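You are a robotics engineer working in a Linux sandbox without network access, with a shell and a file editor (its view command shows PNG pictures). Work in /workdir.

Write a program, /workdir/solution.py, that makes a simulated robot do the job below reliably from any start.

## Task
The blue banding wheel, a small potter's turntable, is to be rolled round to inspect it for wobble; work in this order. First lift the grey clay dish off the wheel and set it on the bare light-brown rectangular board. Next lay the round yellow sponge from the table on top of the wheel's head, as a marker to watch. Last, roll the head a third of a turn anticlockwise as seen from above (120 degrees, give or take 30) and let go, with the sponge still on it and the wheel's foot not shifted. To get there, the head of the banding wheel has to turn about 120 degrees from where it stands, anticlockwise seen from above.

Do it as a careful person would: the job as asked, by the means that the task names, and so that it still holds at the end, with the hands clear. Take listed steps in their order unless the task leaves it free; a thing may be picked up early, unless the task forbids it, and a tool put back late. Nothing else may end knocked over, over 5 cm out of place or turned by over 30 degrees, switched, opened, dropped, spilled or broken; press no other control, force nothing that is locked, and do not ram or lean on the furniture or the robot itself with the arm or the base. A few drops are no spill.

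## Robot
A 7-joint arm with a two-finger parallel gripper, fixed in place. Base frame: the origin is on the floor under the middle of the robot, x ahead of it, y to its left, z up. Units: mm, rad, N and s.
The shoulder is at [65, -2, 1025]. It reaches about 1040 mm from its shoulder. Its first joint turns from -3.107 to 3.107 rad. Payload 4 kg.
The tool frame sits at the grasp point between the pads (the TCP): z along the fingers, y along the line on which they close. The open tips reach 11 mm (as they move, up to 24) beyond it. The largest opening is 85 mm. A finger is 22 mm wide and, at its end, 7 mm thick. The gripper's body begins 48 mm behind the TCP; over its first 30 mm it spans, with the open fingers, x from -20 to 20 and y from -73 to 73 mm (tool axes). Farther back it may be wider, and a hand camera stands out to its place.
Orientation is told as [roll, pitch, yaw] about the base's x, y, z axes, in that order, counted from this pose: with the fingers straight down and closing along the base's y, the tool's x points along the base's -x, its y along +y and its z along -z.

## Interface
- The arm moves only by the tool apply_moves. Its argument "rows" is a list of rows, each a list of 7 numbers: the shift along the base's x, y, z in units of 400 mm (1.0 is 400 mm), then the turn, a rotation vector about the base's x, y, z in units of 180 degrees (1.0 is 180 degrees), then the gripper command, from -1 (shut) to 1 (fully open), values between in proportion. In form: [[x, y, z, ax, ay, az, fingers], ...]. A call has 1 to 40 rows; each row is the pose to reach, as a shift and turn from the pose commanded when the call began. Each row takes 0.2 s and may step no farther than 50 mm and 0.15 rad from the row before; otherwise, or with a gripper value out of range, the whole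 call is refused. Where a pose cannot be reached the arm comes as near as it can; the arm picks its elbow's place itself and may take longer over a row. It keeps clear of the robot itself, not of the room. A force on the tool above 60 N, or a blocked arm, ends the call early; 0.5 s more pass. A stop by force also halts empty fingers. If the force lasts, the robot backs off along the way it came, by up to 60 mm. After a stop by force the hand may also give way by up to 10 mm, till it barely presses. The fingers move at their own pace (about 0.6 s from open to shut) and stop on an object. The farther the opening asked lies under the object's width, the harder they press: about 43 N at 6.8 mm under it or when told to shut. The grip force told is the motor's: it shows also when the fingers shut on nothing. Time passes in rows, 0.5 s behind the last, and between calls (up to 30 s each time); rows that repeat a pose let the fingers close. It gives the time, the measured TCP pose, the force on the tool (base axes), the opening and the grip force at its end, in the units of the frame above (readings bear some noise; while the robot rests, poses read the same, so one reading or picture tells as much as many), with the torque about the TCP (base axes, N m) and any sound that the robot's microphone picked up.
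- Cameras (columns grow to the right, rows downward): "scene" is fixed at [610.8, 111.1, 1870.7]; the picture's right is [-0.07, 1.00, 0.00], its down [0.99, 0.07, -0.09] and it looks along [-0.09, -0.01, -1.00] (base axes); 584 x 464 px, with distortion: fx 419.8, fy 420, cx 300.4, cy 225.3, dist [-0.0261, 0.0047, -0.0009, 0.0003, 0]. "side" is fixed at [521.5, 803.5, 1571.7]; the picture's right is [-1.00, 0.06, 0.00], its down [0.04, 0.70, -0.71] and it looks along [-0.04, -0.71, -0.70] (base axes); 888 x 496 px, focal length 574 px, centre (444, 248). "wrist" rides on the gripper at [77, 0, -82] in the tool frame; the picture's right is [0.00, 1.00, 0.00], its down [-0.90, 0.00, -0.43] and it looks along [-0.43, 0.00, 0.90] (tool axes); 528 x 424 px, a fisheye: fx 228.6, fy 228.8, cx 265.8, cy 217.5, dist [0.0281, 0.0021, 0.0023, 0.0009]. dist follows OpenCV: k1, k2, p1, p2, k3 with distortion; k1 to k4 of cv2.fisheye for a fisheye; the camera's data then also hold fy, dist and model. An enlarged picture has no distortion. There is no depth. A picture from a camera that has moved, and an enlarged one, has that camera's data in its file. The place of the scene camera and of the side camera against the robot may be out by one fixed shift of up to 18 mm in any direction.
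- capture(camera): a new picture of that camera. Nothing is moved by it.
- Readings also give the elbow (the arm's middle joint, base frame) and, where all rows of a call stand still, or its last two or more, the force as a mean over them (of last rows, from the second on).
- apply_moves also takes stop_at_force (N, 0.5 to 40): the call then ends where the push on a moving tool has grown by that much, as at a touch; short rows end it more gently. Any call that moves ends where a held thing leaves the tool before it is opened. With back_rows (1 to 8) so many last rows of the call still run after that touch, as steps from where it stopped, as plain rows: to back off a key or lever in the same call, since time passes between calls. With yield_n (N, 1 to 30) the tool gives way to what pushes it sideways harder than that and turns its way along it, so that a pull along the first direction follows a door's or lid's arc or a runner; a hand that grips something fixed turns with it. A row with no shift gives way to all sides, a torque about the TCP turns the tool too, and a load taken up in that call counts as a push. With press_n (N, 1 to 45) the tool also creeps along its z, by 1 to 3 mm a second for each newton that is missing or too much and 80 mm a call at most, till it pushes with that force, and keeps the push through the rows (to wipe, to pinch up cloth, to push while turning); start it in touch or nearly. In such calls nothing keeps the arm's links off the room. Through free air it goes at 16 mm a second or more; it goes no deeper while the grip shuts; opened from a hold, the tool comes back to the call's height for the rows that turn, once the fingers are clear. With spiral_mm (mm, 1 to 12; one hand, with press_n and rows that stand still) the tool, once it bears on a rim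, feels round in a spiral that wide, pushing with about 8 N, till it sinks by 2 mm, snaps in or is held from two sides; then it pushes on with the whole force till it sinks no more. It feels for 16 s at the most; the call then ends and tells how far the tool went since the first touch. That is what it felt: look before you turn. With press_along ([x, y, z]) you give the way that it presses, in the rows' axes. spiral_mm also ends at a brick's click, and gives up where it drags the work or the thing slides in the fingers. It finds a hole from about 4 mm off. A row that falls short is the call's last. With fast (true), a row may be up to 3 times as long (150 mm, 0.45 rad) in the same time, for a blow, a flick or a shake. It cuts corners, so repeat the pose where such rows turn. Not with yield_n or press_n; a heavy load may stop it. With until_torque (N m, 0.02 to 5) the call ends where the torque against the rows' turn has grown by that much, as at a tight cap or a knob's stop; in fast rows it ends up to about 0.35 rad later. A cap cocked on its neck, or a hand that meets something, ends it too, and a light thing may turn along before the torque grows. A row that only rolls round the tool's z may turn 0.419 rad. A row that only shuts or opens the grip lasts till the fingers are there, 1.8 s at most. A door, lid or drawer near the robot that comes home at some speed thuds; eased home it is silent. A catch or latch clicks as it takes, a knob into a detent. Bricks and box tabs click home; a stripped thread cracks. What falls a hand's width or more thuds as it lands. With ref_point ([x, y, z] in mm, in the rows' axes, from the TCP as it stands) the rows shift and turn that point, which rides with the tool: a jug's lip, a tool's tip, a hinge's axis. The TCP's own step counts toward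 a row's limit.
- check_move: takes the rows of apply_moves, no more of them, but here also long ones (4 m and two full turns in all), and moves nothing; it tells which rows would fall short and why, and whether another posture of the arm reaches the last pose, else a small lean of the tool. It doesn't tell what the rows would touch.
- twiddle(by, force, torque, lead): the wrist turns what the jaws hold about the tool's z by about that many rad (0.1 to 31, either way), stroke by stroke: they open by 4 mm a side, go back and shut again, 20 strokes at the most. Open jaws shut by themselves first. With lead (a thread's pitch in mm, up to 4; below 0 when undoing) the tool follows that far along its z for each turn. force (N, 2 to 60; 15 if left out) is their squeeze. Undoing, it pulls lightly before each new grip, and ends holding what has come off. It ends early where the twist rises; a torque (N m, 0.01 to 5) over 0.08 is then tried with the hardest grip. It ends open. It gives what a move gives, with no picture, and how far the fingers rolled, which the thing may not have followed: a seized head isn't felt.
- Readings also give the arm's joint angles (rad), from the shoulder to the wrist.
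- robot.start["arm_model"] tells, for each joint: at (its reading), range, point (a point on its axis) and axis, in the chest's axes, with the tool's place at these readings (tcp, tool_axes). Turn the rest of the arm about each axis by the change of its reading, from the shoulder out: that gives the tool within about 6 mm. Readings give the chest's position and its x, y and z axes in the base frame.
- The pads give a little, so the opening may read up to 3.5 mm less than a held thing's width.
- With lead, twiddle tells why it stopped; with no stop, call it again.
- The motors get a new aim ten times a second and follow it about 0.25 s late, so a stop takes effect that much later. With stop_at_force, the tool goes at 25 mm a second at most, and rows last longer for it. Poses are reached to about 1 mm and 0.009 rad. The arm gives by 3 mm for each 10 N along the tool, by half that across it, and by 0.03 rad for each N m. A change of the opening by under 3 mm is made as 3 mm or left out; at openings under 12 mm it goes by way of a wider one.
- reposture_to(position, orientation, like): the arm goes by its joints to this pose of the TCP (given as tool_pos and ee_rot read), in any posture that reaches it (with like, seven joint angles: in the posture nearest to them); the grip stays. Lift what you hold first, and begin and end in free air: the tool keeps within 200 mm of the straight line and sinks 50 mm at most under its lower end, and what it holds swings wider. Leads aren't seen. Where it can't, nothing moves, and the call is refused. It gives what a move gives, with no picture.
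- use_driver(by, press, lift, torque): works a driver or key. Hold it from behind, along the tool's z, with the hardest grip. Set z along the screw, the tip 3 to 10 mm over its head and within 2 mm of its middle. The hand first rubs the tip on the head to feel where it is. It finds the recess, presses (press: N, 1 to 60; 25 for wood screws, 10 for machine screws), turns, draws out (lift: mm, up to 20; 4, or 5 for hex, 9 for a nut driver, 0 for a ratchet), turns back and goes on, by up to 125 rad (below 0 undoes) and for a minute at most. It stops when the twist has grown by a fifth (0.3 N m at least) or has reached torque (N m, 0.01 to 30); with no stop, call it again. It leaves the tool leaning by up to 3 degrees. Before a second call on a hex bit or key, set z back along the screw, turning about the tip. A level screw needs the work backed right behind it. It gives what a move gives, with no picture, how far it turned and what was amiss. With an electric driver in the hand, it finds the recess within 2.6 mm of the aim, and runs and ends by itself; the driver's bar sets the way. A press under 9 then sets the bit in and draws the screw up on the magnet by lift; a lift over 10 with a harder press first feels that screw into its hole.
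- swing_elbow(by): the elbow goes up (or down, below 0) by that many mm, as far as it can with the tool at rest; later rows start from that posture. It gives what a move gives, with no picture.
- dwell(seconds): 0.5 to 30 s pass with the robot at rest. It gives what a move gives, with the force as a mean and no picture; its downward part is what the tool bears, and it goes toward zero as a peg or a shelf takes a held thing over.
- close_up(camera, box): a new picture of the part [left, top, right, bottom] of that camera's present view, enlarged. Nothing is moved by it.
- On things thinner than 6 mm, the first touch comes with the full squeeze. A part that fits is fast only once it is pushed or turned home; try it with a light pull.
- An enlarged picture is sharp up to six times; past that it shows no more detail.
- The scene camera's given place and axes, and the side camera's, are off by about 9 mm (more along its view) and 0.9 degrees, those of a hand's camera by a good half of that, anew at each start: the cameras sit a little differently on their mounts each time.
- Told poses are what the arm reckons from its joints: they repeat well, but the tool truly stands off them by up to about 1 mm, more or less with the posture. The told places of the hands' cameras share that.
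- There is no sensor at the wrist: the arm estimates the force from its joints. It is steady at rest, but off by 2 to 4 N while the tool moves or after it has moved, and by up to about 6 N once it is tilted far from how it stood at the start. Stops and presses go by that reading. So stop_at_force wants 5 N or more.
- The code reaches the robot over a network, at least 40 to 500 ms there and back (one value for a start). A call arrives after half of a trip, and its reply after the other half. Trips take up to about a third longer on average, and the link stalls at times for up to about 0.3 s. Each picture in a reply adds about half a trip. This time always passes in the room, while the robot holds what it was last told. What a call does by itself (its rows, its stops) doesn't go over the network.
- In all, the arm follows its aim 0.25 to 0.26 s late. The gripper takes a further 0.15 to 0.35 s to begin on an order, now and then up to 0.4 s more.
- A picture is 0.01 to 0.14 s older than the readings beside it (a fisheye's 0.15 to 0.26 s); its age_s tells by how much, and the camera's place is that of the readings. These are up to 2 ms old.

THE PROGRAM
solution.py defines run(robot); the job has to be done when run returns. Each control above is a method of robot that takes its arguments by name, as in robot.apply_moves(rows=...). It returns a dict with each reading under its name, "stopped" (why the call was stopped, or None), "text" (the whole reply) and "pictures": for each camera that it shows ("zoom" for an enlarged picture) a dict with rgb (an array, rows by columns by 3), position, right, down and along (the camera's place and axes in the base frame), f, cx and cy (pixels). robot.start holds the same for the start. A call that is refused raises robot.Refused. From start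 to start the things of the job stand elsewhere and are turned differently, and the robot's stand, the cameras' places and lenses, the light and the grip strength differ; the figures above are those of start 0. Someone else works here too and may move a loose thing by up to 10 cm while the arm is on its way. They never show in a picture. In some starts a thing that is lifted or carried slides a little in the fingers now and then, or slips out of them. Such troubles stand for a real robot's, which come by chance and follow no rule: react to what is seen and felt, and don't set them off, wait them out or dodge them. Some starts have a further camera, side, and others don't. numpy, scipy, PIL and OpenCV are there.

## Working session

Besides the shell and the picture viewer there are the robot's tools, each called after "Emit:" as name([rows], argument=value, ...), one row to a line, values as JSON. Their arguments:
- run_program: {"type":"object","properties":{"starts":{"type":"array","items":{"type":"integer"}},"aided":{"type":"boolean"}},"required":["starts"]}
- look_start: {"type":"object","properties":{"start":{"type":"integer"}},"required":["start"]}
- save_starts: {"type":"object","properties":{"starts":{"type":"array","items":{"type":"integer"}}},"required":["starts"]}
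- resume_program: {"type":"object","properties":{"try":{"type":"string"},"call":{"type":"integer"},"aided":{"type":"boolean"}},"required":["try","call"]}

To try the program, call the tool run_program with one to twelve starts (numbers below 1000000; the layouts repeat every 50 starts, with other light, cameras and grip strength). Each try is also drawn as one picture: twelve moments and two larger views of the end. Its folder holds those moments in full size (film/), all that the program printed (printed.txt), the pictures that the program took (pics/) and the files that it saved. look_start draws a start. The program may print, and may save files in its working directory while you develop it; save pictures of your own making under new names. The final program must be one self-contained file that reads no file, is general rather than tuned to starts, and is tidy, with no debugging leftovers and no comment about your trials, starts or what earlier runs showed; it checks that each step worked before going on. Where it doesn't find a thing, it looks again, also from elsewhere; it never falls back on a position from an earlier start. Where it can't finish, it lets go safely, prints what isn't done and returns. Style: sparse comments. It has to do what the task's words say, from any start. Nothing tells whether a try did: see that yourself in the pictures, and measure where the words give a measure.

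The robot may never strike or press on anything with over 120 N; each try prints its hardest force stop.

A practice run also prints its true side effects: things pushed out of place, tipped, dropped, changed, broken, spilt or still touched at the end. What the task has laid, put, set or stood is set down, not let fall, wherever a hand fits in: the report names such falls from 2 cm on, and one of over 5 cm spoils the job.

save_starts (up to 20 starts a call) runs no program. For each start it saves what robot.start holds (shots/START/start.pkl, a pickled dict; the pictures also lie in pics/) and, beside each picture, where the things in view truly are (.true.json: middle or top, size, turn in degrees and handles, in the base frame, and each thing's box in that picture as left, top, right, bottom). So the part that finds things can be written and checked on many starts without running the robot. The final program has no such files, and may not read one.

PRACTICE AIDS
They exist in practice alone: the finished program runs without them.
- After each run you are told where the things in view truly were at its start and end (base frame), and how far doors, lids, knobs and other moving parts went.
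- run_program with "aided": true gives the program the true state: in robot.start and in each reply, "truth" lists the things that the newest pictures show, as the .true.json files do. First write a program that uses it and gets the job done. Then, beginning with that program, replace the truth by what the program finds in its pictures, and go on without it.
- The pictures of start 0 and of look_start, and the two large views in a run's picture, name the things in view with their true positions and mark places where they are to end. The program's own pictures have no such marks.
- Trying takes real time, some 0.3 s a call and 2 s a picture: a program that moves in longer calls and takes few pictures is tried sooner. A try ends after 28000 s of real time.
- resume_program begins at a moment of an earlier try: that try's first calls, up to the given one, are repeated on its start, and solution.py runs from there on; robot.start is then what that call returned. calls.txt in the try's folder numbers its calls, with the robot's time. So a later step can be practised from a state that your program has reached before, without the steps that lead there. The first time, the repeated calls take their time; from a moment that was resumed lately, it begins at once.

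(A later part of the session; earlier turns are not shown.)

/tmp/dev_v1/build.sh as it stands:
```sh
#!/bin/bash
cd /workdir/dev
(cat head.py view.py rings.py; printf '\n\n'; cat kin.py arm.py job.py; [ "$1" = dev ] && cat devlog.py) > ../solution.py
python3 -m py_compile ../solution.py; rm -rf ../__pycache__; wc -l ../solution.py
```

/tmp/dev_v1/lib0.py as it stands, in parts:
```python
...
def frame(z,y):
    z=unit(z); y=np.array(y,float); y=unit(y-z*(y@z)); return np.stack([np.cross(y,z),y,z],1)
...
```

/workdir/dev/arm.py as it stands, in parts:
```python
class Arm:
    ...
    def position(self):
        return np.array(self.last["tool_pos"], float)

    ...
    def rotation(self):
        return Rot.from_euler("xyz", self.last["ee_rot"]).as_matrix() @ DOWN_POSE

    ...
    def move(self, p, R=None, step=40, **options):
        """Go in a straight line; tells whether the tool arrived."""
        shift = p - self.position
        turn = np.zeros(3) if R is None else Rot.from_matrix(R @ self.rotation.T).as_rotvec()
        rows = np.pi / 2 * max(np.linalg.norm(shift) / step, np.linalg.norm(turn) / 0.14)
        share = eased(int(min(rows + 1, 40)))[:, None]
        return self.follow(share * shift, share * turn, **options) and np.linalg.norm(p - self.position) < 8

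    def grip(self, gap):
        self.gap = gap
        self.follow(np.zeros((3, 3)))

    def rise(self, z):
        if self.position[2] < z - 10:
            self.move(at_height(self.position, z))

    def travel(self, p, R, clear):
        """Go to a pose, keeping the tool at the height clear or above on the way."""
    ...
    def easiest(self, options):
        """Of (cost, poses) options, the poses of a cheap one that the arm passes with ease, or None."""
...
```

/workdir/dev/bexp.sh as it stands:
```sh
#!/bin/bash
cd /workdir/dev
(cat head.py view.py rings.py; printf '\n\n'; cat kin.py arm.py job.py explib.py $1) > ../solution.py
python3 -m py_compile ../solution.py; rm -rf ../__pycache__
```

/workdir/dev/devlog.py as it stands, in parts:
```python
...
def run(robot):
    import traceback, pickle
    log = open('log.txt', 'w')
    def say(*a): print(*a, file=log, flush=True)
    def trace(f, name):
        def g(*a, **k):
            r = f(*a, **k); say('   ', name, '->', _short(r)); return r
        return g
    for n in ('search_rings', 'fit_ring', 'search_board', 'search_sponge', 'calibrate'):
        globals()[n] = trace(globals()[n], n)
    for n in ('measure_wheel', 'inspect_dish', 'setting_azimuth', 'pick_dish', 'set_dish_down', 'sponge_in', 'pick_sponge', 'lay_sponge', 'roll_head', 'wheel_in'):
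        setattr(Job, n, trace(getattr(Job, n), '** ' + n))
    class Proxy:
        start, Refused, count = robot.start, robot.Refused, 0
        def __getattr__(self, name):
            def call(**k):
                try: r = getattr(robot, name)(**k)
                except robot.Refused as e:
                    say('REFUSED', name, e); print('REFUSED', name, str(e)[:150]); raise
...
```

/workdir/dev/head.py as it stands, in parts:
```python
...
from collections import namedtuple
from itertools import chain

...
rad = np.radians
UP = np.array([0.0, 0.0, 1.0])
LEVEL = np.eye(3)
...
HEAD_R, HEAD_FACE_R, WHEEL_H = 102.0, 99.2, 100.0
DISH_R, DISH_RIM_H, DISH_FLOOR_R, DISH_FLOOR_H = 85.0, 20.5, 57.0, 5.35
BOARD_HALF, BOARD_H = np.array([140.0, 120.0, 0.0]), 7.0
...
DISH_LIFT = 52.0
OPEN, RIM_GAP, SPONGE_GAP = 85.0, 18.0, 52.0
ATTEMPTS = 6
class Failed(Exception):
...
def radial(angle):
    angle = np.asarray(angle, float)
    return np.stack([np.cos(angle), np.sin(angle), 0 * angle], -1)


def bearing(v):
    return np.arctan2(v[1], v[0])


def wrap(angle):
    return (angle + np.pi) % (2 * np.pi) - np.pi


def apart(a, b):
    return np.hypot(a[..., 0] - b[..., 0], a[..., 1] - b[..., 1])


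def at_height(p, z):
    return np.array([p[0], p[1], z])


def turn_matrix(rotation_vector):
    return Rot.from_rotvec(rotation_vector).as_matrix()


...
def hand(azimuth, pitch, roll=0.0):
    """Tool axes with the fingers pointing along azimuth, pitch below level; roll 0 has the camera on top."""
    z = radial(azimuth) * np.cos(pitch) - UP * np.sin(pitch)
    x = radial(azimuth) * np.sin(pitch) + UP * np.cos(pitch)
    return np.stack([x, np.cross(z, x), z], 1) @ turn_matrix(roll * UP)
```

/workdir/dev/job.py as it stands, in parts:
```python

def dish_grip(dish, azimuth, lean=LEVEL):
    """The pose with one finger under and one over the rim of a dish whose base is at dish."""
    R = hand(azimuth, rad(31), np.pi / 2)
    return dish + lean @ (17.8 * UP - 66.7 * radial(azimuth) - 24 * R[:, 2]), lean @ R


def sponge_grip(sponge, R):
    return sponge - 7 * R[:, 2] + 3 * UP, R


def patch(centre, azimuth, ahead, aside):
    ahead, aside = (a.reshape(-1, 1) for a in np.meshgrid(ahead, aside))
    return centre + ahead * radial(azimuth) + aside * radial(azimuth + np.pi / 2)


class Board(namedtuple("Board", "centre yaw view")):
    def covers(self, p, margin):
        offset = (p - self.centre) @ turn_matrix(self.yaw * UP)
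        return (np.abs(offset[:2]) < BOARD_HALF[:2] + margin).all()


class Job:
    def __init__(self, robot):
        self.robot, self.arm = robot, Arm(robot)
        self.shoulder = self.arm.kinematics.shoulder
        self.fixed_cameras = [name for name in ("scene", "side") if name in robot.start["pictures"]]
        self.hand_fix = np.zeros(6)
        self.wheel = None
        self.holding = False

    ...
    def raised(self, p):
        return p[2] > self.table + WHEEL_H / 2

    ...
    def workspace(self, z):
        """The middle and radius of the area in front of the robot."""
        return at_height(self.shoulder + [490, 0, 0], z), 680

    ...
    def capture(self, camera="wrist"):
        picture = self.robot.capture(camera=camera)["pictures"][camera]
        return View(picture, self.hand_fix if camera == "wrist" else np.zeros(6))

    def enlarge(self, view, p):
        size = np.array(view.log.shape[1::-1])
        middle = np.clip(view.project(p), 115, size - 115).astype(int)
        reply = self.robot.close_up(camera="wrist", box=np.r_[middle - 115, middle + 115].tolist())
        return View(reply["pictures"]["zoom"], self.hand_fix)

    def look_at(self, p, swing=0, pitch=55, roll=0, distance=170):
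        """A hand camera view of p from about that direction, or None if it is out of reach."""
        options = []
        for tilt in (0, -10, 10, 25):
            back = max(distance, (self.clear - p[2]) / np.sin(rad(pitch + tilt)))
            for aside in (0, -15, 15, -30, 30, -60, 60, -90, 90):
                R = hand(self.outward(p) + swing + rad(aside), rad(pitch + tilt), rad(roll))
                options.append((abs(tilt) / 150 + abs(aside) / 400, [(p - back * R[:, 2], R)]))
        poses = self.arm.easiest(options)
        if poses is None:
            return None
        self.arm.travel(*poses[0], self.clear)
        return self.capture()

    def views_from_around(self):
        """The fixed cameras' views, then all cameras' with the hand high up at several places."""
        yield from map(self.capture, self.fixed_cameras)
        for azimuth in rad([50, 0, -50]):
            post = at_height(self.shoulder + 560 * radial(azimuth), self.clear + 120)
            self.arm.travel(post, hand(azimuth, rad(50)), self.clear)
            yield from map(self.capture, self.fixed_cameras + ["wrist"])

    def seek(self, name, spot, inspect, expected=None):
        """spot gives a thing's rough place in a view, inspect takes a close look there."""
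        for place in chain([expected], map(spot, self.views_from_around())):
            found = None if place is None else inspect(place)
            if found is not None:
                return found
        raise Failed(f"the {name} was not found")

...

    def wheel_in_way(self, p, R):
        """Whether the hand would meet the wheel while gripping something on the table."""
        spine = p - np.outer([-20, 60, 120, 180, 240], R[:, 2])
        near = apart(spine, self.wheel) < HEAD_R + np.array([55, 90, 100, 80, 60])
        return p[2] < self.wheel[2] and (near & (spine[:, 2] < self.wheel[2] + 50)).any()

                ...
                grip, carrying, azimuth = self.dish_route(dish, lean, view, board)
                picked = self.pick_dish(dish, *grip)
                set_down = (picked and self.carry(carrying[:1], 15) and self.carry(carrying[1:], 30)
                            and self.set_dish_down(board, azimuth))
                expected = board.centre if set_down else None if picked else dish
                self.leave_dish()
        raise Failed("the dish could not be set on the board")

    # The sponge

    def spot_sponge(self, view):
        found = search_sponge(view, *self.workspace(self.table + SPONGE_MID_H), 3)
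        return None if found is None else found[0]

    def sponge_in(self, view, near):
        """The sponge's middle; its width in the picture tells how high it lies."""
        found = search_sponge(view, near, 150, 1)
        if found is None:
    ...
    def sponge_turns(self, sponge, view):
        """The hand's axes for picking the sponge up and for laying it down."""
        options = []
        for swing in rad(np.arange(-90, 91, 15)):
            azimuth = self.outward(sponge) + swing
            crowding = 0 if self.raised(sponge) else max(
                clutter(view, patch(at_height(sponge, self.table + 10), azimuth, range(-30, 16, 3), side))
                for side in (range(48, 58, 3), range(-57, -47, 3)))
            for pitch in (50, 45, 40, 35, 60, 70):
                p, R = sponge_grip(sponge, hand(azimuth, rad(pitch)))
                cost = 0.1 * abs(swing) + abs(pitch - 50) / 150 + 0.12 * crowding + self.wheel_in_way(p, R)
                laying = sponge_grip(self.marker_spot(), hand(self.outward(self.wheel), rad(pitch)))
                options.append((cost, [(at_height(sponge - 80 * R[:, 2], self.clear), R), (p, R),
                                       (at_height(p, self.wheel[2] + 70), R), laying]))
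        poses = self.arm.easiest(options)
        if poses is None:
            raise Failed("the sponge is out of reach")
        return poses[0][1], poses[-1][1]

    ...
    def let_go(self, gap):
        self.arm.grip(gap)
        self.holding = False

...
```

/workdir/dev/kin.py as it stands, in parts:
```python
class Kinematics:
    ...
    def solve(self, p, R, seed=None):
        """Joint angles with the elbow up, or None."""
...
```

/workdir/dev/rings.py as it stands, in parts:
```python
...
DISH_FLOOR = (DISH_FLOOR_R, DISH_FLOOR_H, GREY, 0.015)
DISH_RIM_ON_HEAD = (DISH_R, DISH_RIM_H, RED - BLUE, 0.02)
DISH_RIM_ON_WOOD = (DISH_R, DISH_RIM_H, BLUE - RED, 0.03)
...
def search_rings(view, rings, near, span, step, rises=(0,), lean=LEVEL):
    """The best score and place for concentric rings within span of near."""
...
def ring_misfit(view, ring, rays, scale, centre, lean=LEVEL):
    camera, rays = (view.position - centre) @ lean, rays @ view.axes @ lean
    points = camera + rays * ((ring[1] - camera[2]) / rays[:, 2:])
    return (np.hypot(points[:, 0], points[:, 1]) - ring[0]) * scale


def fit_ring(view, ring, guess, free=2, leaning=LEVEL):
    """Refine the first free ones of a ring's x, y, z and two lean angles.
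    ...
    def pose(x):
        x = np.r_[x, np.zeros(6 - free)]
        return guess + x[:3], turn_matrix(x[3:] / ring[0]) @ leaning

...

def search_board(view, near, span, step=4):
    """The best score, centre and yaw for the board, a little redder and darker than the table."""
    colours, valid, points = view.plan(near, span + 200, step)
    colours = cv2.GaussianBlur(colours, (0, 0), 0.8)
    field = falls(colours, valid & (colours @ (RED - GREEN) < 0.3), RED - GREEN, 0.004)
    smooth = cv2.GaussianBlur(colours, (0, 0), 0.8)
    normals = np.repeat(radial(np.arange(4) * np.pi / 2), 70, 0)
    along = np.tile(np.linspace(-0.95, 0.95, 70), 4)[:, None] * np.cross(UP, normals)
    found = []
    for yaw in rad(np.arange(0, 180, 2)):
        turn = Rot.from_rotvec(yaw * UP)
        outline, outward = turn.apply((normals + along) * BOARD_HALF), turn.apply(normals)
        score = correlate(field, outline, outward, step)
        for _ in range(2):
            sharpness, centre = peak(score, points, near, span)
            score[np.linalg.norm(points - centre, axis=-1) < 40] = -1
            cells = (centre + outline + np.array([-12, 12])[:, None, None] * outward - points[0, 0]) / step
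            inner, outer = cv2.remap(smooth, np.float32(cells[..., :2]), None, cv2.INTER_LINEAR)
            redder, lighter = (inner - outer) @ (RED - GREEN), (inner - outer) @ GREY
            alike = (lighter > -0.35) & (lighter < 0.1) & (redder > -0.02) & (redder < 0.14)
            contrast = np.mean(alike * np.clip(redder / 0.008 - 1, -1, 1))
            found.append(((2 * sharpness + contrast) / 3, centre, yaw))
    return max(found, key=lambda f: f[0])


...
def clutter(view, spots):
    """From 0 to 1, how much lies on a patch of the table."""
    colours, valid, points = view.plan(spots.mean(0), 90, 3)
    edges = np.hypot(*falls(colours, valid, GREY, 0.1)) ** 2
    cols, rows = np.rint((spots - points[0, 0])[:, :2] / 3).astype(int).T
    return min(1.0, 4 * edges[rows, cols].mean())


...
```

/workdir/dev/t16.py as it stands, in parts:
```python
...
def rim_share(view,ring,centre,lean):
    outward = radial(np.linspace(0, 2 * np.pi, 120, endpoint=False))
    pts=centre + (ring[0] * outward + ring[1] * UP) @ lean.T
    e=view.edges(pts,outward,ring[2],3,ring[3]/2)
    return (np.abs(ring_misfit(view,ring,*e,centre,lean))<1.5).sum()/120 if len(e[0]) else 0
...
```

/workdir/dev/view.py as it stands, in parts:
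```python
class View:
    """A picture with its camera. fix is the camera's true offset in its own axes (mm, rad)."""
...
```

```bash
cd /workdir/dev; python3 - <<'E'
def sub(path, old, new):
    s=open(path).read()
    assert s.count(old)==1, (path, old, s.count(old))
    open(path,'w').write(s.replace(old,new))
def between(path, a, b, new):
    s=open(path).read()
    i=s.index(a); j=s.index(b,i)
    open(path,'w').write(s[:i]+new+s[j:])

sub('rings.py','def search_board','''def rim_share(view, rim, floor):
    """How much of the dish's rim shows around a fitted floor."""
    outward = radial(np.linspace(0, 2 * np.pi, 120, endpoint=False))
    points = floor.centre + (rim[0] * outward + rim[1] * UP) @ floor.lean.T
    edges = view.edges(points, outward, rim[2], 3, rim[3] / 2)
    return (np.abs(ring_misfit(view, rim, *edges, floor.centre, floor.lean)) < 1.5).sum() / len(outward)


def search_board''')

between('job.py','def dish_grip','def sponge_grip','''def dish_grip(dish, azimuth, lean=LEVEL, short=0.0):
    """The pose with one finger under and one over the rim of a dish whose base is at dish."""
    R = hand(azimuth, rad(31), np.pi / 2)
    return dish + lean @ (17.5 * UP - (58.2 + short) * radial(azimuth) - 24 * R[:, 2]), lean @ R


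''')
sub('job.py','''class Board(namedtuple("Board", "centre yaw view")):
    def covers(self, p, margin):
        offset = (p - self.centre) @ turn_matrix(self.yaw * UP)
        return (np.abs(offset[:2]) < BOARD_HALF[:2] + margin).all()
''','''def hand_outline(gap):
    """Points on the fingers, knuckles, wrist and camera, in the tool frame."""
    sides = [(11, gap / 2 + 7, 20), (20, 63 + gap / 8, -78), (35, 35, -160), (40, 40, -240)]
    corners = [(x * i, y * j, z) for x, y, z in sides for i in (-1, 1) for j in (-1, 1)]
    return np.array(corners + [(105, y, z) for y in (-25, 25) for z in (-70, -120)])


class Board(namedtuple("Board", "centre yaw view")):
    def covers(self, p, margin):
        offset = (p - self.centre) @ turn_matrix(self.yaw * UP)
        return (np.abs(offset) < BOARD_HALF + margin)[..., :2].all(-1)
''')
sub('job.py','        self.wheel = None\n','        self.wheel = self.board = None\n')
between('job.py','        for tilt in (0, -10, 10, 25):','        poses = self.arm.easiest(options)\n        if poses is None:\n            return None','''        for tilt in (0, -10, 10, 20, 30, 40):
            back = max(distance, (self.clear - p[2]) / np.sin(rad(pitch + tilt)))
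            for aside in (0, -15, 15, -30, 30, -60, 60):
                R = hand(self.outward(p) + swing + rad(aside), rad(pitch + tilt), rad(roll))
                options.append((abs(tilt) / 250 + abs(aside) / 250, [(p - back * R[:, 2], R)]))
''')
between('job.py','    def wheel_in_way','    # The sponge\n','''    def obstructed(self, p, R, gap):
        """Whether the hand would meet the table, the board or the wheel."""
        points = p + hand_outline(gap) @ R.T
        ground = np.select([apart(points, self.wheel) < HEAD_R + 30, self.board.covers(points, 15)],
                           [self.wheel[2], self.table + BOARD_H], self.table)
        return (points[:, 2] < ground).any()

    # The dish

    def note_board(self, views, near, span):
        for view in views:
            score, centre, yaw = search_board(view, near, span)
            if score > 0.45:
                self.board = Board(centre, yaw, view)
                return True
        return False

    def find_board(self):
        if not self.note_board(self.views_from_around(), *self.workspace(self.table + BOARD_H)):
            raise Failed("the board was not found")

    def spot_dish(self, view):
        on_table = search_rings(view, [DISH_RIM_ON_WOOD, DISH_FLOOR], *self.workspace(self.table + 3), 3)
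        on_head = search_rings(view, [DISH_RIM_ON_HEAD, DISH_FLOOR], self.wheel, HEAD_R, 2)
        score, place = max(on_table, on_head, key=lambda f: f[0])
        return place if score > 0.45 else None

    def level_dish(self, view, place):
        """The floor of a dish that stands level on the head, the table or the board."""
        for rim, near, span in ((DISH_RIM_ON_HEAD, self.wheel, HEAD_R),
                                (DISH_RIM_ON_WOOD, at_height(place, self.table), 200)):
            floor = fit_ring(view, DISH_FLOOR, search_rings(view, [rim, DISH_FLOOR], near, span, 2, (0, 7))[1], 3)
            if floor.share > 0.6 and rim_share(view, rim, floor) > 0.3:
                close = self.enlarge(view, floor.centre)
                floor = fit_ring(close, DISH_FLOOR, floor.centre, 5)
                level = min(self.wheel[2], self.table, self.table + BOARD_H, key=lambda z: abs(z - floor.centre[2]))
                if floor.share > 0.7 and abs(level - floor.centre[2]) < 2.5 and floor.lean[2, 2] > np.cos(rad(3)):
                    return fit_ring(close, DISH_FLOOR, at_height(floor.centre, level))
        return None

    def leaning_dish(self, view, place):
        """The floor of a dish in any pose. A circle shows two leans; a second view tells which is true."""
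        leans = [LEVEL] + [turn_matrix(rad(tilt) * radial(rad(axis)))
                           for tilt, step in ((20, 60), (38, 30)) for axis in range(0, 360, step)]
        found = [(*search_rings(view, [DISH_RIM_ON_WOOD, DISH_FLOOR], at_height(place, self.table + 20), 200, 3,
                                range(-72, 73, 18), lean), lean) for lean in leans]
        floors = [fit_ring(view, DISH_FLOOR, centre, 5, lean) for _, centre, lean in sorted(found, key=lambda f: -f[0])]
        floors = [floor for floor in floors if floor.share > 0.6 and -5 < floor.centre[2] - self.table < 90
                  and rim_share(view, DISH_RIM_ON_WOOD, floor) > 0.3]
        for swing in rad([60, -60]) if floors else []:
            other = self.look_at(floors[0].centre, swing, 50)
            if other is None or apart(other.position, view.position) < 60:
                continue
            close = self.enlarge(other, floors[0].centre)
            for floor in floors:
                again = fit_ring(close, DISH_FLOOR, fit_ring(other, DISH_FLOOR, floor.centre, 5, floor.lean).centre,
                                 5, floor.lean)
                if (again.share > 0.6 and np.linalg.norm(again.centre - floor.centre) < 5
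                        and again.lean[:, 2] @ floor.lean[:, 2] > np.cos(rad(6))):
                    return again
        return None

    def inspect_dish(self, place):
        """The middle of the dish's base near place, its lean and a view that showed it."""
        view = self.look_at(place, pitch=50)
        floor = view and (self.level_dish(view, place) or self.leaning_dish(view, place))
        return floor and (floor.centre, floor.lean, view)

    def grip_cost(self, view, dish, azimuth, lean=LEVEL):
        """A cost for what stands where the hand would grip the dish."""
        cost = any(self.obstructed(*dish_grip(dish, azimuth, lean, short), RIM_GAP) for short in (0, 15, 40))
        if self.raised(dish):
            return cost
        return cost + 0.12 * clutter(view, patch(dish, azimuth, range(-200, -95, 3), range(-30, 31, 3)))

    def setting_azimuth(self):
        options = []
        for swing in rad(np.arange(-180, 180, 10)):
            azimuth = bearing(self.wheel - self.board.centre) + swing
            p, R = dish_grip(self.board.centre, azimuth)
            options.append((0.08 * abs(swing) + self.grip_cost(self.board.view, self.board.centre, azimuth),
                            [(p, R), (at_height(p - 60 * R[:, 2], self.clear), R)]))
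        poses = self.arm.easiest(options)
        if poses is None:
            raise Failed("the board is out of reach")
        return bearing(poses[0][1][:, 2])

    def dish_route(self, dish, lean, view, last):
        """The azimuth to grip the dish from and the poses that carry it over the board.

        The dish leaves the head straight back along the fingers, so that a sagging edge cannot turn the head."""
        board, clear = self.board.centre, HEAD_R + DISH_R + 15
        height = max(dish[2], board[2]) + DISH_LIFT
        options = []
        for swing in rad(np.arange(-180, 180, 10)):
            azimuth = last + swing
            cost = 0.04 * abs(swing) + self.grip_cost(view, dish, azimuth, lean)
            if self.raised(dish):
                cost += 0.06 * abs(wrap(azimuth - bearing(dish - board)))
                stops = [dish, self.wheel - clear * radial(azimuth)]
            else:
                stops = [self.wheel + max(apart(dish, self.wheel), clear + 10) * radial(bearing(dish - self.wheel))]
            stops = [(stop, azimuth) for stop in stops] + [((stops[-1] + board) / 2, last + swing / 2), (board, last)]
            carrying = [dish_grip(at_height(stop, height), heading) for stop, heading in stops]
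            cost += any(self.obstructed(*pose, 0) for pose in carrying)
            p, R = dish_grip(dish, azimuth, lean)
            if cost < 1:
                options.append((cost, [(at_height(p - 70 * R[:, 2], self.clear), R), (p, R), *carrying,
                                       dish_grip(board, last)]))
        poses = self.arm.easiest(options)
        if poses is None:
            raise Failed("the hand cannot get at the dish")
        return bearing(poses[1][1][:, 2] @ lean), poses[2:-1]

    def still_holding(self):
        self.holding = self.arm.last["finger_gap"] > 2 and self.arm.last["finger_force"] > 1.5
        return self.holding

    def pick_dish(self, dish, azimuth, lean):
        """Bring the rim between the fingers, then slide the lower one on along the ground as far as it goes."""
        p, R = dish_grip(dish, azimuth, lean, 15)
        self.arm.grip(RIM_GAP)
        if not self.arm.travel(p - 60 * R[:, 2] + 15 * UP, R, self.clear):
            return False
        score, seen = search_rings(self.capture(), [DISH_FLOOR], dish, 110, 2, lean=lean)
        if score > 0.5 and apart(seen, dish) > 15:
            return False
        for goal, step in ((p - 25 * R[:, 2], 12), (p, 8), (dish_grip(dish, azimuth, lean)[0], 5)):
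            self.arm.move(goal, R, step, stop_at_force=9)
            if np.linalg.norm(self.arm.position - goal) > 8:
                return False
        self.arm.grip(0)
        return self.still_holding()

    def lift_dish(self, p, R):
        """Lift the dish, and put it back if it pries the fingers apart."""
        start, gap = (self.arm.position, self.arm.rotation), self.arm.last["finger_gap"]
        if self.carry([(p, R)], 15) and self.arm.last["finger_gap"] > max(gap, 4.8) + 1.2:
            self.arm.move(*start, step=8, stop_at_force=14)
            return False
        return self.holding

    def carry(self, poses, step):
        for p, R in poses:
            self.arm.move(p, R, step)
            if not self.still_holding():
                return False
        return True

    def set_dish_down(self, azimuth):
        """Look at the board again and lower the dish onto its middle; tells whether it was held till then."""
        self.note_board(map(self.capture, ["wrist"] + self.fixed_cameras), self.board.centre, 160)
        p, R = dish_grip(self.board.centre, azimuth, short=4)
        over = [(at_height(p, self.arm.position[2]), R)] * int(apart(p, self.arm.position) > 30)
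        if self.carry(over + [(p + 28 * UP, R)], 20):
            self.arm.move(p - UP, R, step=4, stop_at_force=14)
        return self.still_holding()

    def leave_dish(self):
        self.let_go(RIM_GAP)
        for back in (12 * radial(bearing(self.arm.rotation[:, 2])), 40 * self.arm.rotation[:, 2]):
            self.arm.move(self.arm.position - back, step=10)
        self.arm.rise(self.clear)
        self.arm.grip(OPEN)

    def move_dish(self):
        expected, set_down = self.wheel, False
        self.find_board()
        for attempt in range(ATTEMPTS + 1):
            dish, lean, view = self.seek("dish", self.spot_dish, self.inspect_dish, expected)
            if not self.raised(dish):
                if not self.note_board([view], self.board.centre, 160):
                    self.find_board()
                if set_down and self.board.covers(dish, 5 - DISH_R):
                    return
            if attempt < ATTEMPTS:
                last = self.setting_azimuth()
                first, carrying = self.dish_route(dish, lean, view, last)
                set_down = (self.pick_dish(dish, first, lean) and self.lift_dish(*carrying[0])
                            and self.carry(carrying[1:], 30) and self.set_dish_down(last))
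                expected = self.arm.position + DISH_R * radial(bearing(self.arm.rotation[:, 2]))
                expected[2] = self.wheel[2] if apart(expected, self.wheel) < HEAD_R else self.table
                self.leave_dish()
        raise Failed("the dish could not be set on the board")

''')
sub('job.py','self.wheel_in_way(p, R)','self.obstructed(p, R, OPEN)')
sub('devlog.py',"'search_rings', 'fit_ring',","'search_rings', 'fit_ring', 'rim_share',")
sub('devlog.py',"'pick_dish', ","'pick_dish', 'lift_dish', 'dish_route', ")
E
./build.sh dev
cat > t15.py <<'E'
from lib import *
import time,json,glob
np.set_printoptions(precision=1,suppress=True)
class Rb: pass
def truth(s):
    seen={}
    for f in glob.glob(f'/workdir/shots/{s}/pics/*.true.json'):
        j=json.load(open(f))
        for t in (j if isinstance(j,list) else j['things']): seen.setdefault(t['name'],t)
    return seen
def mk(s):
    r=Rb(); r.start=pickle.load(open(f'/workdir/shots/{s}/start.pkl','rb')); T=truth(s)
    job=Job(r); job.wheel=at_height(T['head of the banding wheel']['centre'],880.)
    view=View(r.start['pictures']['scene'])
    job.board=Board(at_height(T['spare board']['centre'],787.),rad(T['spare board']['yaw']),view)
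    return job,view,T
if __name__=='__main__':
  for s in range(20):
    job,view,T=mk(s); b=job.board
    last=job.setting_azimuth()
    first,carry=job.dish_route(job.wheel,LEVEL,view,last)
    job.arm.travel=lambda p,R,c:setattr(job,'pose',(p,R)); job.capture=lambda:1
    job.look_at(at_height(b.centre,780.),pitch=50); p,R=job.pose
    out='look pitch %.0f aside %.0f'%(np.degrees(np.arcsin(-R[2,2])),np.degrees(wrap(bearing(R[:,2]+R[:,0]*0.99)-job.outward(b.centre))))
    for off in (0,-30,30):
        d=radial(first+np.pi+rad(off)); dish=at_height(job.wheel+160*d,807.); lean=turn_matrix(rad(32)*np.cross(UP,d))
        try: a,_=job.dish_route(dish,lean,view,last); out+=' lean:%.0f'%np.degrees(wrap(a-bearing(-d)))
        except Failed as e: out+=' lean:none'
    print(s,job.wheel[:2],b.centre[:2],'ideal %.0f pick %.0f set %.0f'%tuple(np.degrees([bearing(job.wheel-b.centre),first,last])),out)
E
python3 t15.py
```

```text
930 ../solution.py
0 [700. 396.] [508.  63.] ideal 60 pick 60 set 60 look pitch 70 aside 0 lean:none lean:80 lean:-90
1 [843. 365.] [416.  82.] ideal 34 pick 44 set 74 look pitch 80 aside 0 lean:none lean:80 lean:-90
2 [810. 415.] [531. 303.] ideal 22 pick 12 set -8 look pitch 60 aside 0 lean:80 lean:80 lean:-90
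3 [799. 315.] [446.  73.] ideal 34 pick 44 set 94 look pitch 70 aside 0 lean:none lean:80 lean:-90
4 [528. 415.] [341.  69.] ideal 62 pick 82 set 82 look pitch 80 aside 0 lean:none lean:80 lean:none
5 [725. 315.] [442.  58.] ideal 42 pick 52 set 72 look pitch 70 aside 0 lean:none lean:90 lean:-90
6 [737. 415.] [401. 290.] ideal 20 pick 10 set -20 look pitch 70 aside 0 lean:none lean:80 lean:-90
7 [669. 365.] [508. 128.] ideal 56 pick 66 set 66 look pitch 70 aside 0 lean:none lean:80 lean:-90
8 [829. 265.] [443. -39.] ideal 38 pick 48 set 58 look pitch 70 aside 0 lean:none lean:80 lean:-90
9 [525. 365.] [343. -84.] ideal 68 pick 78 set 68 look pitch 80 aside 0 lean:none lean:80 lean:none
10 [650. 390.] [419.   2.] ideal 59 pick 69 set 79 look pitch 80 aside 0 lean:none lean:80 lean:-90
11 [825. 365.] [484. 114.] ideal 36 pick 46 set 66 look pitch 70 aside 0 lean:none lean:80 lean:-90
12 [700. 429.] [445. -58.] ideal 62 pick 62 set 62 look pitch 70 aside 0 lean:none lean:80 lean:-90
13 [728. 315.] [370. 206.] ideal 17 pick -3 set -33 look pitch 80 aside 0 lean:none lean:80 lean:-90
14 [691. 365.] [424. -51.] ideal 57 pick 57 set 57 look pitch 80 aside 0 lean:none lean:80 lean:none
15 [525. 365.] [343.  99.] ideal 56 pick 76 set 86 look pitch 80 aside 0 lean:none lean:90 lean:none
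16 [631. 365.] [421. 100.] ideal 52 pick 72 set 82 look pitch 70 aside 0 lean:none lean:80 lean:-90
17 [756. 365.] [445. 124.] ideal 38 pick 58 set 78 look pitch 70 aside 0 lean:none lean:80 lean:-90
18 [795. 365.] [420. 144.] ideal 31 pick 51 set 81 look pitch 70 aside 0 lean:none lean:80 lean:-90
19 [881. 315.] [620. 196.] ideal 25 pick 35 set 55 look pitch 60 aside 0 lean:none lean:80 lean:-90
```

```bash
cd /workdir/dev; python3 - <<'E'
def sub(path, old, new):
    s=open(path).read()
    assert s.count(old)==1, (path, old, s.count(old))
    open(path,'w').write(s.replace(old,new))
def between(path, a, b, new):
    s=open(path).read()
    i=s.index(a); j=s.index(b,i)
    open(path,'w').write(s[:i]+new+s[j:])
between('job.py','    def grip_cost','    def still_holding','''    def grip_azimuths(self, view, dish, lean=LEVEL):
        """The azimuths from which the hand gets at a dish, each with a cost for the clutter under it."""
        for azimuth in rad(np.arange(-180, 180, 10)):
            grips = [dish_grip(dish, azimuth, lean, short) for short in (0, 15, 40)]
            if any(self.obstructed(*grip, RIM_GAP) for grip in grips) or self.arm.kinematics.solve(*grips[0]) is None:
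                continue
            under_hand = patch(dish, azimuth, range(-200, -95, 3), range(-30, 31, 3))
            yield azimuth, 0 if self.raised(dish) else 0.12 * clutter(view, under_hand)

    def dish_route(self, dish, lean, view):
        """The azimuths to grip the dish and to set it down from, and the poses that carry it over the board.

        The dish leaves the head straight back along the fingers, so that a sagging edge cannot turn the head."""
        board, clear = self.board.centre, HEAD_R + DISH_R + 15
        height = max(dish[2], board[2]) + DISH_LIFT
        options = []
        for (first, cost), (last, more) in product(self.grip_azimuths(view, dish, lean),
                                                   self.grip_azimuths(self.board.view, board)):
            swing = wrap(last - first)
            cost += more + 0.04 * abs(swing)
            if self.raised(dish):
                cost += 0.07 * abs(wrap(first - bearing(dish - board)))
                stops = [dish, self.wheel - clear * radial(first)]
            else:
                stops = [self.wheel + max(apart(dish, self.wheel), clear + 10) * radial(bearing(dish - self.wheel))]
            stops = [(stop, first) for stop in stops] + [((stops[-1] + board) / 2, first + swing / 2), (board, last)]
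            carrying = [dish_grip(at_height(stop, height), azimuth) for stop, azimuth in stops]
            if abs(swing) < rad(105) and not any(self.obstructed(*pose, 0) for pose in carrying):
                (p, R), (q, S) = dish_grip(dish, first, lean), dish_grip(board, last)
                options.append((cost, [(at_height(p - 70 * R[:, 2], self.clear), R), (p, R), *carrying,
                                       (q, S), (at_height(q - 60 * S[:, 2], self.clear), S)]))
        poses = self.arm.easiest(options)
        if poses is None:
            raise Failed("the hand cannot get at the dish")
        return bearing(poses[1][1][:, 2] @ lean), bearing(poses[-1][1][:, 2]), poses[2:-2]

''')
sub('job.py','''                last = self.setting_azimuth()
                first, carrying = self.dish_route(dish, lean, view, last)
''','''                first, last, carrying = self.dish_route(dish, lean, view)
''')
sub('head.py','import chain','import chain, product')
sub('devlog.py',"'setting_azimuth', ","")
sub('t15.py','''    last=job.setting_azimuth()
    first,carry=job.dish_route(job.wheel,LEVEL,view,last)''','''    t=time.time(); first,last,carry=job.dish_route(job.wheel,LEVEL,view); t=time.time()-t''')
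sub('t15.py',"a,_=job.dish_route(dish,lean,view,last); out+=' lean:%.0f'%np.degrees(wrap(a-bearing(-d)))","a,l,_=job.dish_route(dish,lean,view); out+=' lean:%.0f,%.0f'%(np.degrees(a),np.degrees(l))")
sub('t15.py',",last])),out)",",last])),out,'%.1fs'%t)")
E
./build.sh dev; time python3 t15.py
```

```text
919 ../solution.py
0 [700. 396.] [508.  63.] ideal 60 pick 60 set 60 look pitch 70 aside 0 lean:-50,-50 lean:-60,-60 lean:-30,-50 1.8s
1 [843. 365.] [416.  82.] ideal 34 pick 40 set 80 look pitch 80 aside 0 lean:-60,-60 lean:90,90 lean:-40,-60 2.0s
2 [810. 415.] [531. 303.] ideal 22 pick 10 set -10 look pitch 60 aside 0 lean:100,100 lean:80,80 lean:-50,-40 1.9s
3 [799. 315.] [446.  73.] ideal 34 pick 50 set 90 look pitch 70 aside 0 lean:-60,-60 lean:100,90 lean:-40,-50 2.4s
4 [528. 415.] [341.  69.] ideal 62 pick 80 set 80 look pitch 80 aside 0 lean:-40,-60 lean:-60,-60 lean:-10,-60 1.9s
5 [725. 315.] [442.  58.] ideal 42 pick 60 set 70 look pitch 70 aside 0 lean:-50,-50 lean:-60,-60 lean:-20,-60 1.9s
6 [737. 415.] [401. 290.] ideal 20 pick 10 set -20 look pitch 70 aside 0 lean:120,120 lean:100,100 lean:-50,-30 1.1s
7 [669. 365.] [508. 128.] ideal 56 pick 60 set 70 look pitch 70 aside 0 lean:-40,-40 lean:-60,-60 lean:-30,-40 1.2s
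8 [829. 265.] [443. -39.] ideal 38 pick 40 set 60 look pitch 70 aside 0 lean:-70,-70 lean:90,70 lean:-50,-70 1.3s
9 [525. 365.] [343. -84.] ideal 68 pick 80 set 70 look pitch 80 aside 0 lean:-40,-80 lean:-70,-90 lean:-10,-80 1.4s
10 [650. 390.] [419.   2.] ideal 59 pick 70 set 80 look pitch 80 aside 0 lean:-50,-60 lean:-60,-60 lean:-20,-70 1.1s
11 [825. 365.] [484. 114.] ideal 36 pick 50 set 70 look pitch 70 aside 0 lean:-60,-70 lean:100,80 lean:-40,-40 1.6s
12 [700. 429.] [445. -58.] ideal 62 pick 70 set 70 look pitch 70 aside 0 lean:-50,-70 lean:-60,-70 lean:-20,-70 1.2s
13 [728. 315.] [370. 206.] ideal 17 pick -10 set -30 look pitch 80 aside 0 lean:110,110 lean:80,110 lean:110,110 1.4s
14 [691. 365.] [424. -51.] ideal 57 pick 60 set 60 look pitch 80 aside 0 lean:-50,-70 lean:-60,-70 lean:-20,-70 1.2s
15 [525. 365.] [343.  99.] ideal 56 pick 80 set 90 look pitch 80 aside 0 lean:-40,-70 lean:-60,-60 lean:-10,-60 1.1s
16 [631. 365.] [421. 100.] ideal 52 pick 70 set 80 look pitch 70 aside 0 lean:-50,-60 lean:-60,-60 lean:-20,-50 1.3s
17 [756. 365.] [445. 124.] ideal 38 pick 50 set 80 look pitch 70 aside 0 lean:-40,-40 lean:100,100 lean:-40,-40 1.3s
18 [795. 365.] [420. 144.] ideal 31 pick 50 set 80 look pitch 70 aside 0 lean:-60,-60 lean:100,100 lean:-40,-40 1.9s
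19 [881. 315.] [620. 196.] ideal 25 pick 30 set 60 look pitch 60 aside 0 lean:-60,-50 lean:80,80 lean:-30,-30 1.8s
real	1m30.226s
user	1m30.152s
sys	0m0.187s
```

```bash
cd /workdir/dev; cat > e4.py <<'E'
def run(robot):
    print(list(robot.start['pictures']))
    job = Job(robot); job.fixed_cameras = ['scene', 'side']
    job.wheel = np.array([729.93, 315.76, 878.64]); job.hand_fix = np.array([-1.7835362996941477, -4.2385684637512036, 5.25895545767364, 0.005029796158020924, -0.013326175481975976, 0.0045310563293634015])
    job.move_dish()
E
cat e4.py devlog.py > /tmp/e.py; ./bexp.sh /tmp/e.py
```

```text
(no output)
```

Emit:
resume_program(try="008_start13", call=31, aided=true)

```text
start 13: the program ran to its end; ended at 132 s after 17 calls; force stops 0; side effects: dish was dropped, not set down; clay dish was let fall 11 cm into its place; picture: runs/013_start13/film.png
truly, at the start (base frame, mm): clay dish middle [728.0, 315.0, 892.0], turned -90.0 degrees; spare board middle [370.0, 206.0, 783.0], turned 5.0 degrees; round sponge middle [781.0, -120.0, 798.0]; banding wheel top [728.0, 315.0, 880.0], turned -90.0 degrees; head of the banding wheel middle [728.0, 315.0, 871.0], turned to -0.0 degrees (shut 0.0, open 360.0)
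truly, at the end (base frame, mm): clay dish middle [562.0, 337.0, 819.0], turned -92.0 degrees; spare board middle [362.0, 204.0, 783.0], turned 8.0 degrees; round sponge middle [781.0, -120.0, 798.0]; banding wheel top [728.0, 315.0, 880.0], turned -91.0 degrees; head of the banding wheel middle [728.0, 315.0, 871.0], turned to -1.2 degrees (shut 0.0, open 360.0); paper pattern middle [670.0, -310.0, 781.0], its own corners [[541.0, -273.0, 780.0], [618.0, -431.0, 780.0], [789.0, -348.0, 786.0], [727.0, -220.0, 787.0]], 100% lying open; sgraffito tool middle [722.0, -427.0, 794.0], turned -80.0 degrees
truly, parts that move: head of the banding wheel turns from 0 (shut) to 360 (open) degrees: -0 at the start, -1.2 to -0 on the way, -1.2 at the end; lever of the tile press turns from 0 (shut) to 88 (open) degrees: -0 at the start, -0 to -0 on the way, -0 at the end; lifting knob of the tile press slides from 0 (shut) to 10 (open) mm: -0 at the start, -0 to -0 on the way, -0 at the end
[]
Traceback (most recent call last):
  File "solution.py", line 933, in run
    try: _run(Proxy())
         ~~~~^^^^^^^^^
  File "solution.py", line 892, in run
    job.move_dish()
    ~~~~~~~~~~~~~^^
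  File "solution.py", line 706, in move_dish
    dish, lean, view = self.seek("dish", self.spot_dish, self.inspect_dish, expected)
                       ~~~~~~~~~^^^^^^^^^^^^^^^^^^^^^^^^^^^^^^^^^^^^^^^^^^^^^^^^^^^^^
  File "solution.py", line 502, in seek
    raise Failed(f"the {name} was not found")
<run_path>.Failed: the dish was not found
calls 17
```

```bash
cd /workdir; grep -v '   T ' runs/013_start13/log.txt | cut -c1-150 | head -75
```

```text
1 capture {'camera': 'scene'}
    search_board -> (0.73, [379.0, 198.4, 785.64], 0.17)
2 reposture_to 0 {} t 101.8 [630.8, 268.7, 1008.4] [-0.004, 0.695, -2.705] F [-1.4, 2.5, 0.9] gap 84.8 0.1 q [0.45, 0.4, 0.02, 1.72, -0.04, 0.32, 0.04
3 capture {'camera': 'wrist'}
    search_rings -> (0.21, [767.93, 383.76, 878.64])
    fit_ring -> (0.35, [766.98, 378.1, 883.9], [0.0, 0.0])
    search_rings -> (0.28, [549.93, 339.76, 778.64])
    fit_ring -> (0.47, [550.11, 337.79, 784.94], [0.0, 0.0])
    search_rings -> (0.39, [777.93, 336.76, 744.64])
    search_rings -> (0.30, [543.93, 345.51, 752.0])
    search_rings -> (0.31, [596.48, 175.47, 872.64])
    search_rings -> (0.30, [595.41, 195.7, 882.04])
    search_rings -> (0.30, [591.93, 195.58, 880.69])
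    search_rings -> (0.36, [567.69, 338.17, 762.58])
    search_rings -> (0.37, [733.67, 317.8, 857.66])
    search_rings -> (0.29, [912.93, 324.33, 851.02])
    search_rings -> (0.33, [793.47, 279.03, 817.5])
    search_rings -> (0.33, [801.12, 297.18, 834.58])
    search_rings -> (0.34, [821.54, 327.76, 818.44])
    search_rings -> (0.35, [815.75, 363.67, 813.23])
    search_rings -> (0.31, [788.29, 383.09, 821.65])
    search_rings -> (0.33, [747.93, 376.64, 842.45])
    search_rings -> (0.33, [722.8, 363.09, 855.2])
    search_rings -> (0.33, [562.0, 340.65, 766.66])
    search_rings -> (0.32, [727.42, 318.76, 865.2])
    search_rings -> (0.38, [729.49, 315.72, 866.85])
    search_rings -> (0.29, [913.22, 310.48, 866.66])
    fit_ring -> (1.00, [773.26, 335.42, 756.79], [0.01, 0.62])
    fit_ring -> (1.00, [724.25, 313.48, 875.74], [16.58, -39.16])
    fit_ring -> (1.00, [728.47, 315.31, 877.34], [0.16, 0.14])
    fit_ring -> (0.52, [571.5, 339.15, 782.58], [-6.73, -18.02])
    fit_ring -> (0.42, [814.73, 363.2, 813.34], [-18.83, 30.49])
    fit_ring -> (0.44, [831.11, 323.81, 804.5], [5.37, 36.92])
    fit_ring -> (0.47, [800.12, 293.37, 830.04], [22.52, 28.75])
    fit_ring -> (0.43, [716.74, 358.01, 862.32], [-29.37, -25.11])
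    fit_ring -> (0.46, [748.88, 377.52, 841.09], [-35.82, -2.06])
    fit_ring -> (0.68, [562.52, 340.68, 776.04], [0.56, -28.11])
    fit_ring -> (0.42, [781.94, 279.04, 835.03], [33.93, 19.18])
    fit_ring -> (1.00, [724.26, 313.53, 875.72], [19.36, -37.77])
    fit_ring -> (0.28, [601.61, 185.36, 877.5], [-2.57, 23.5])
    fit_ring -> (0.43, [791.88, 385.86, 813.17], [-32.47, 17.24])
    fit_ring -> (0.39, [596.84, 196.7, 887.37], [-20.57, 34.09])
    fit_ring -> (0.38, [591.32, 196.42, 887.58], [-17.84, -10.79])
    fit_ring -> (0.46, [547.34, 339.85, 772.0], [11.74, 18.16])
    fit_ring -> (0.42, [893.22, 299.56, 882.91], [23.44, -19.02])
    fit_ring -> (0.38, [905.81, 327.64, 871.02], [44.85, -16.01])
    rim_share -> 0.18
    ** inspect_dish -> None
4 capture {'camera': 'scene'}
    search_rings -> (0.41, [924.0, -330.6, 781.64])
    search_rings -> (0.26, [743.93, 309.76, 878.64])
5 capture {'camera': 'side'}
    search_rings -> (0.35, [141.0, 98.4, 781.64])
    search_rings -> (0.24, [729.93, 321.76, 878.64])
6 reposture_to 0 {} t 115.9 [424.3, 430.6, 1118.6] [0.002, 0.693, -2.269] F [-1.5, 1.2, 0.7] gap 84.8 0.2 q [0.85, 0.15, -0.02, 1.69, 0.0, 0.61, 0.01]
7 capture {'camera': 'scene'}
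    search_rings -> (0.41, [924.0, -330.6, 781.64])
    search_rings -> (0.32, [743.93, 309.76, 878.64])
8 capture {'camera': 'side'}
    search_rings -> (0.33, [138.0, 116.4, 781.64])
    search_rings -> (0.25, [729.93, 321.76, 878.64])
9 capture {'camera': 'wrist'}
    search_rings -> (0.34, [492.0, 674.4, 781.64])
    search_rings -> (0.20, [711.93, 221.76, 878.64])
10 reposture_to 0 {} t 122.6 [624.9, 1.9, 1118.6] [-0.005, 0.698, 3.138] F [-2.5, -1.2, -2.7] gap 84.8 0.1 q [0.04, 0.15, 0.04, 1.7, -0.02, 0.6, 0.01]
11 capture {'camera': 'scene'}
    search_rings -> (0.42, [360.0, -138.6, 781.64])
    search_rings -> (0.32, [743.93, 309.76, 878.64])
12 capture {'camera': 'side'}
    search_rings -> (0.35, [879.0, -42.6, 781.64])
    search_rings -> (0.25, [729.93, 321.76, 878.64])
13 capture {'camera': 'wrist'}
    search_rings -> (0.43, [534.0, 677.4, 781.64])
    search_rings -> (0.22, [727.93, 291.76, 878.64])
14 reposture_to 0 {} t 129.3 [424.4, -426.9, 1118.5] [0.004, 0.7, 2.272] F [0.9, 0.3, -1.4] gap 84.8 0.1 q [-0.83, 0.14, 0.04, 1.71, 0.0, 0.59, -0.0] 
```

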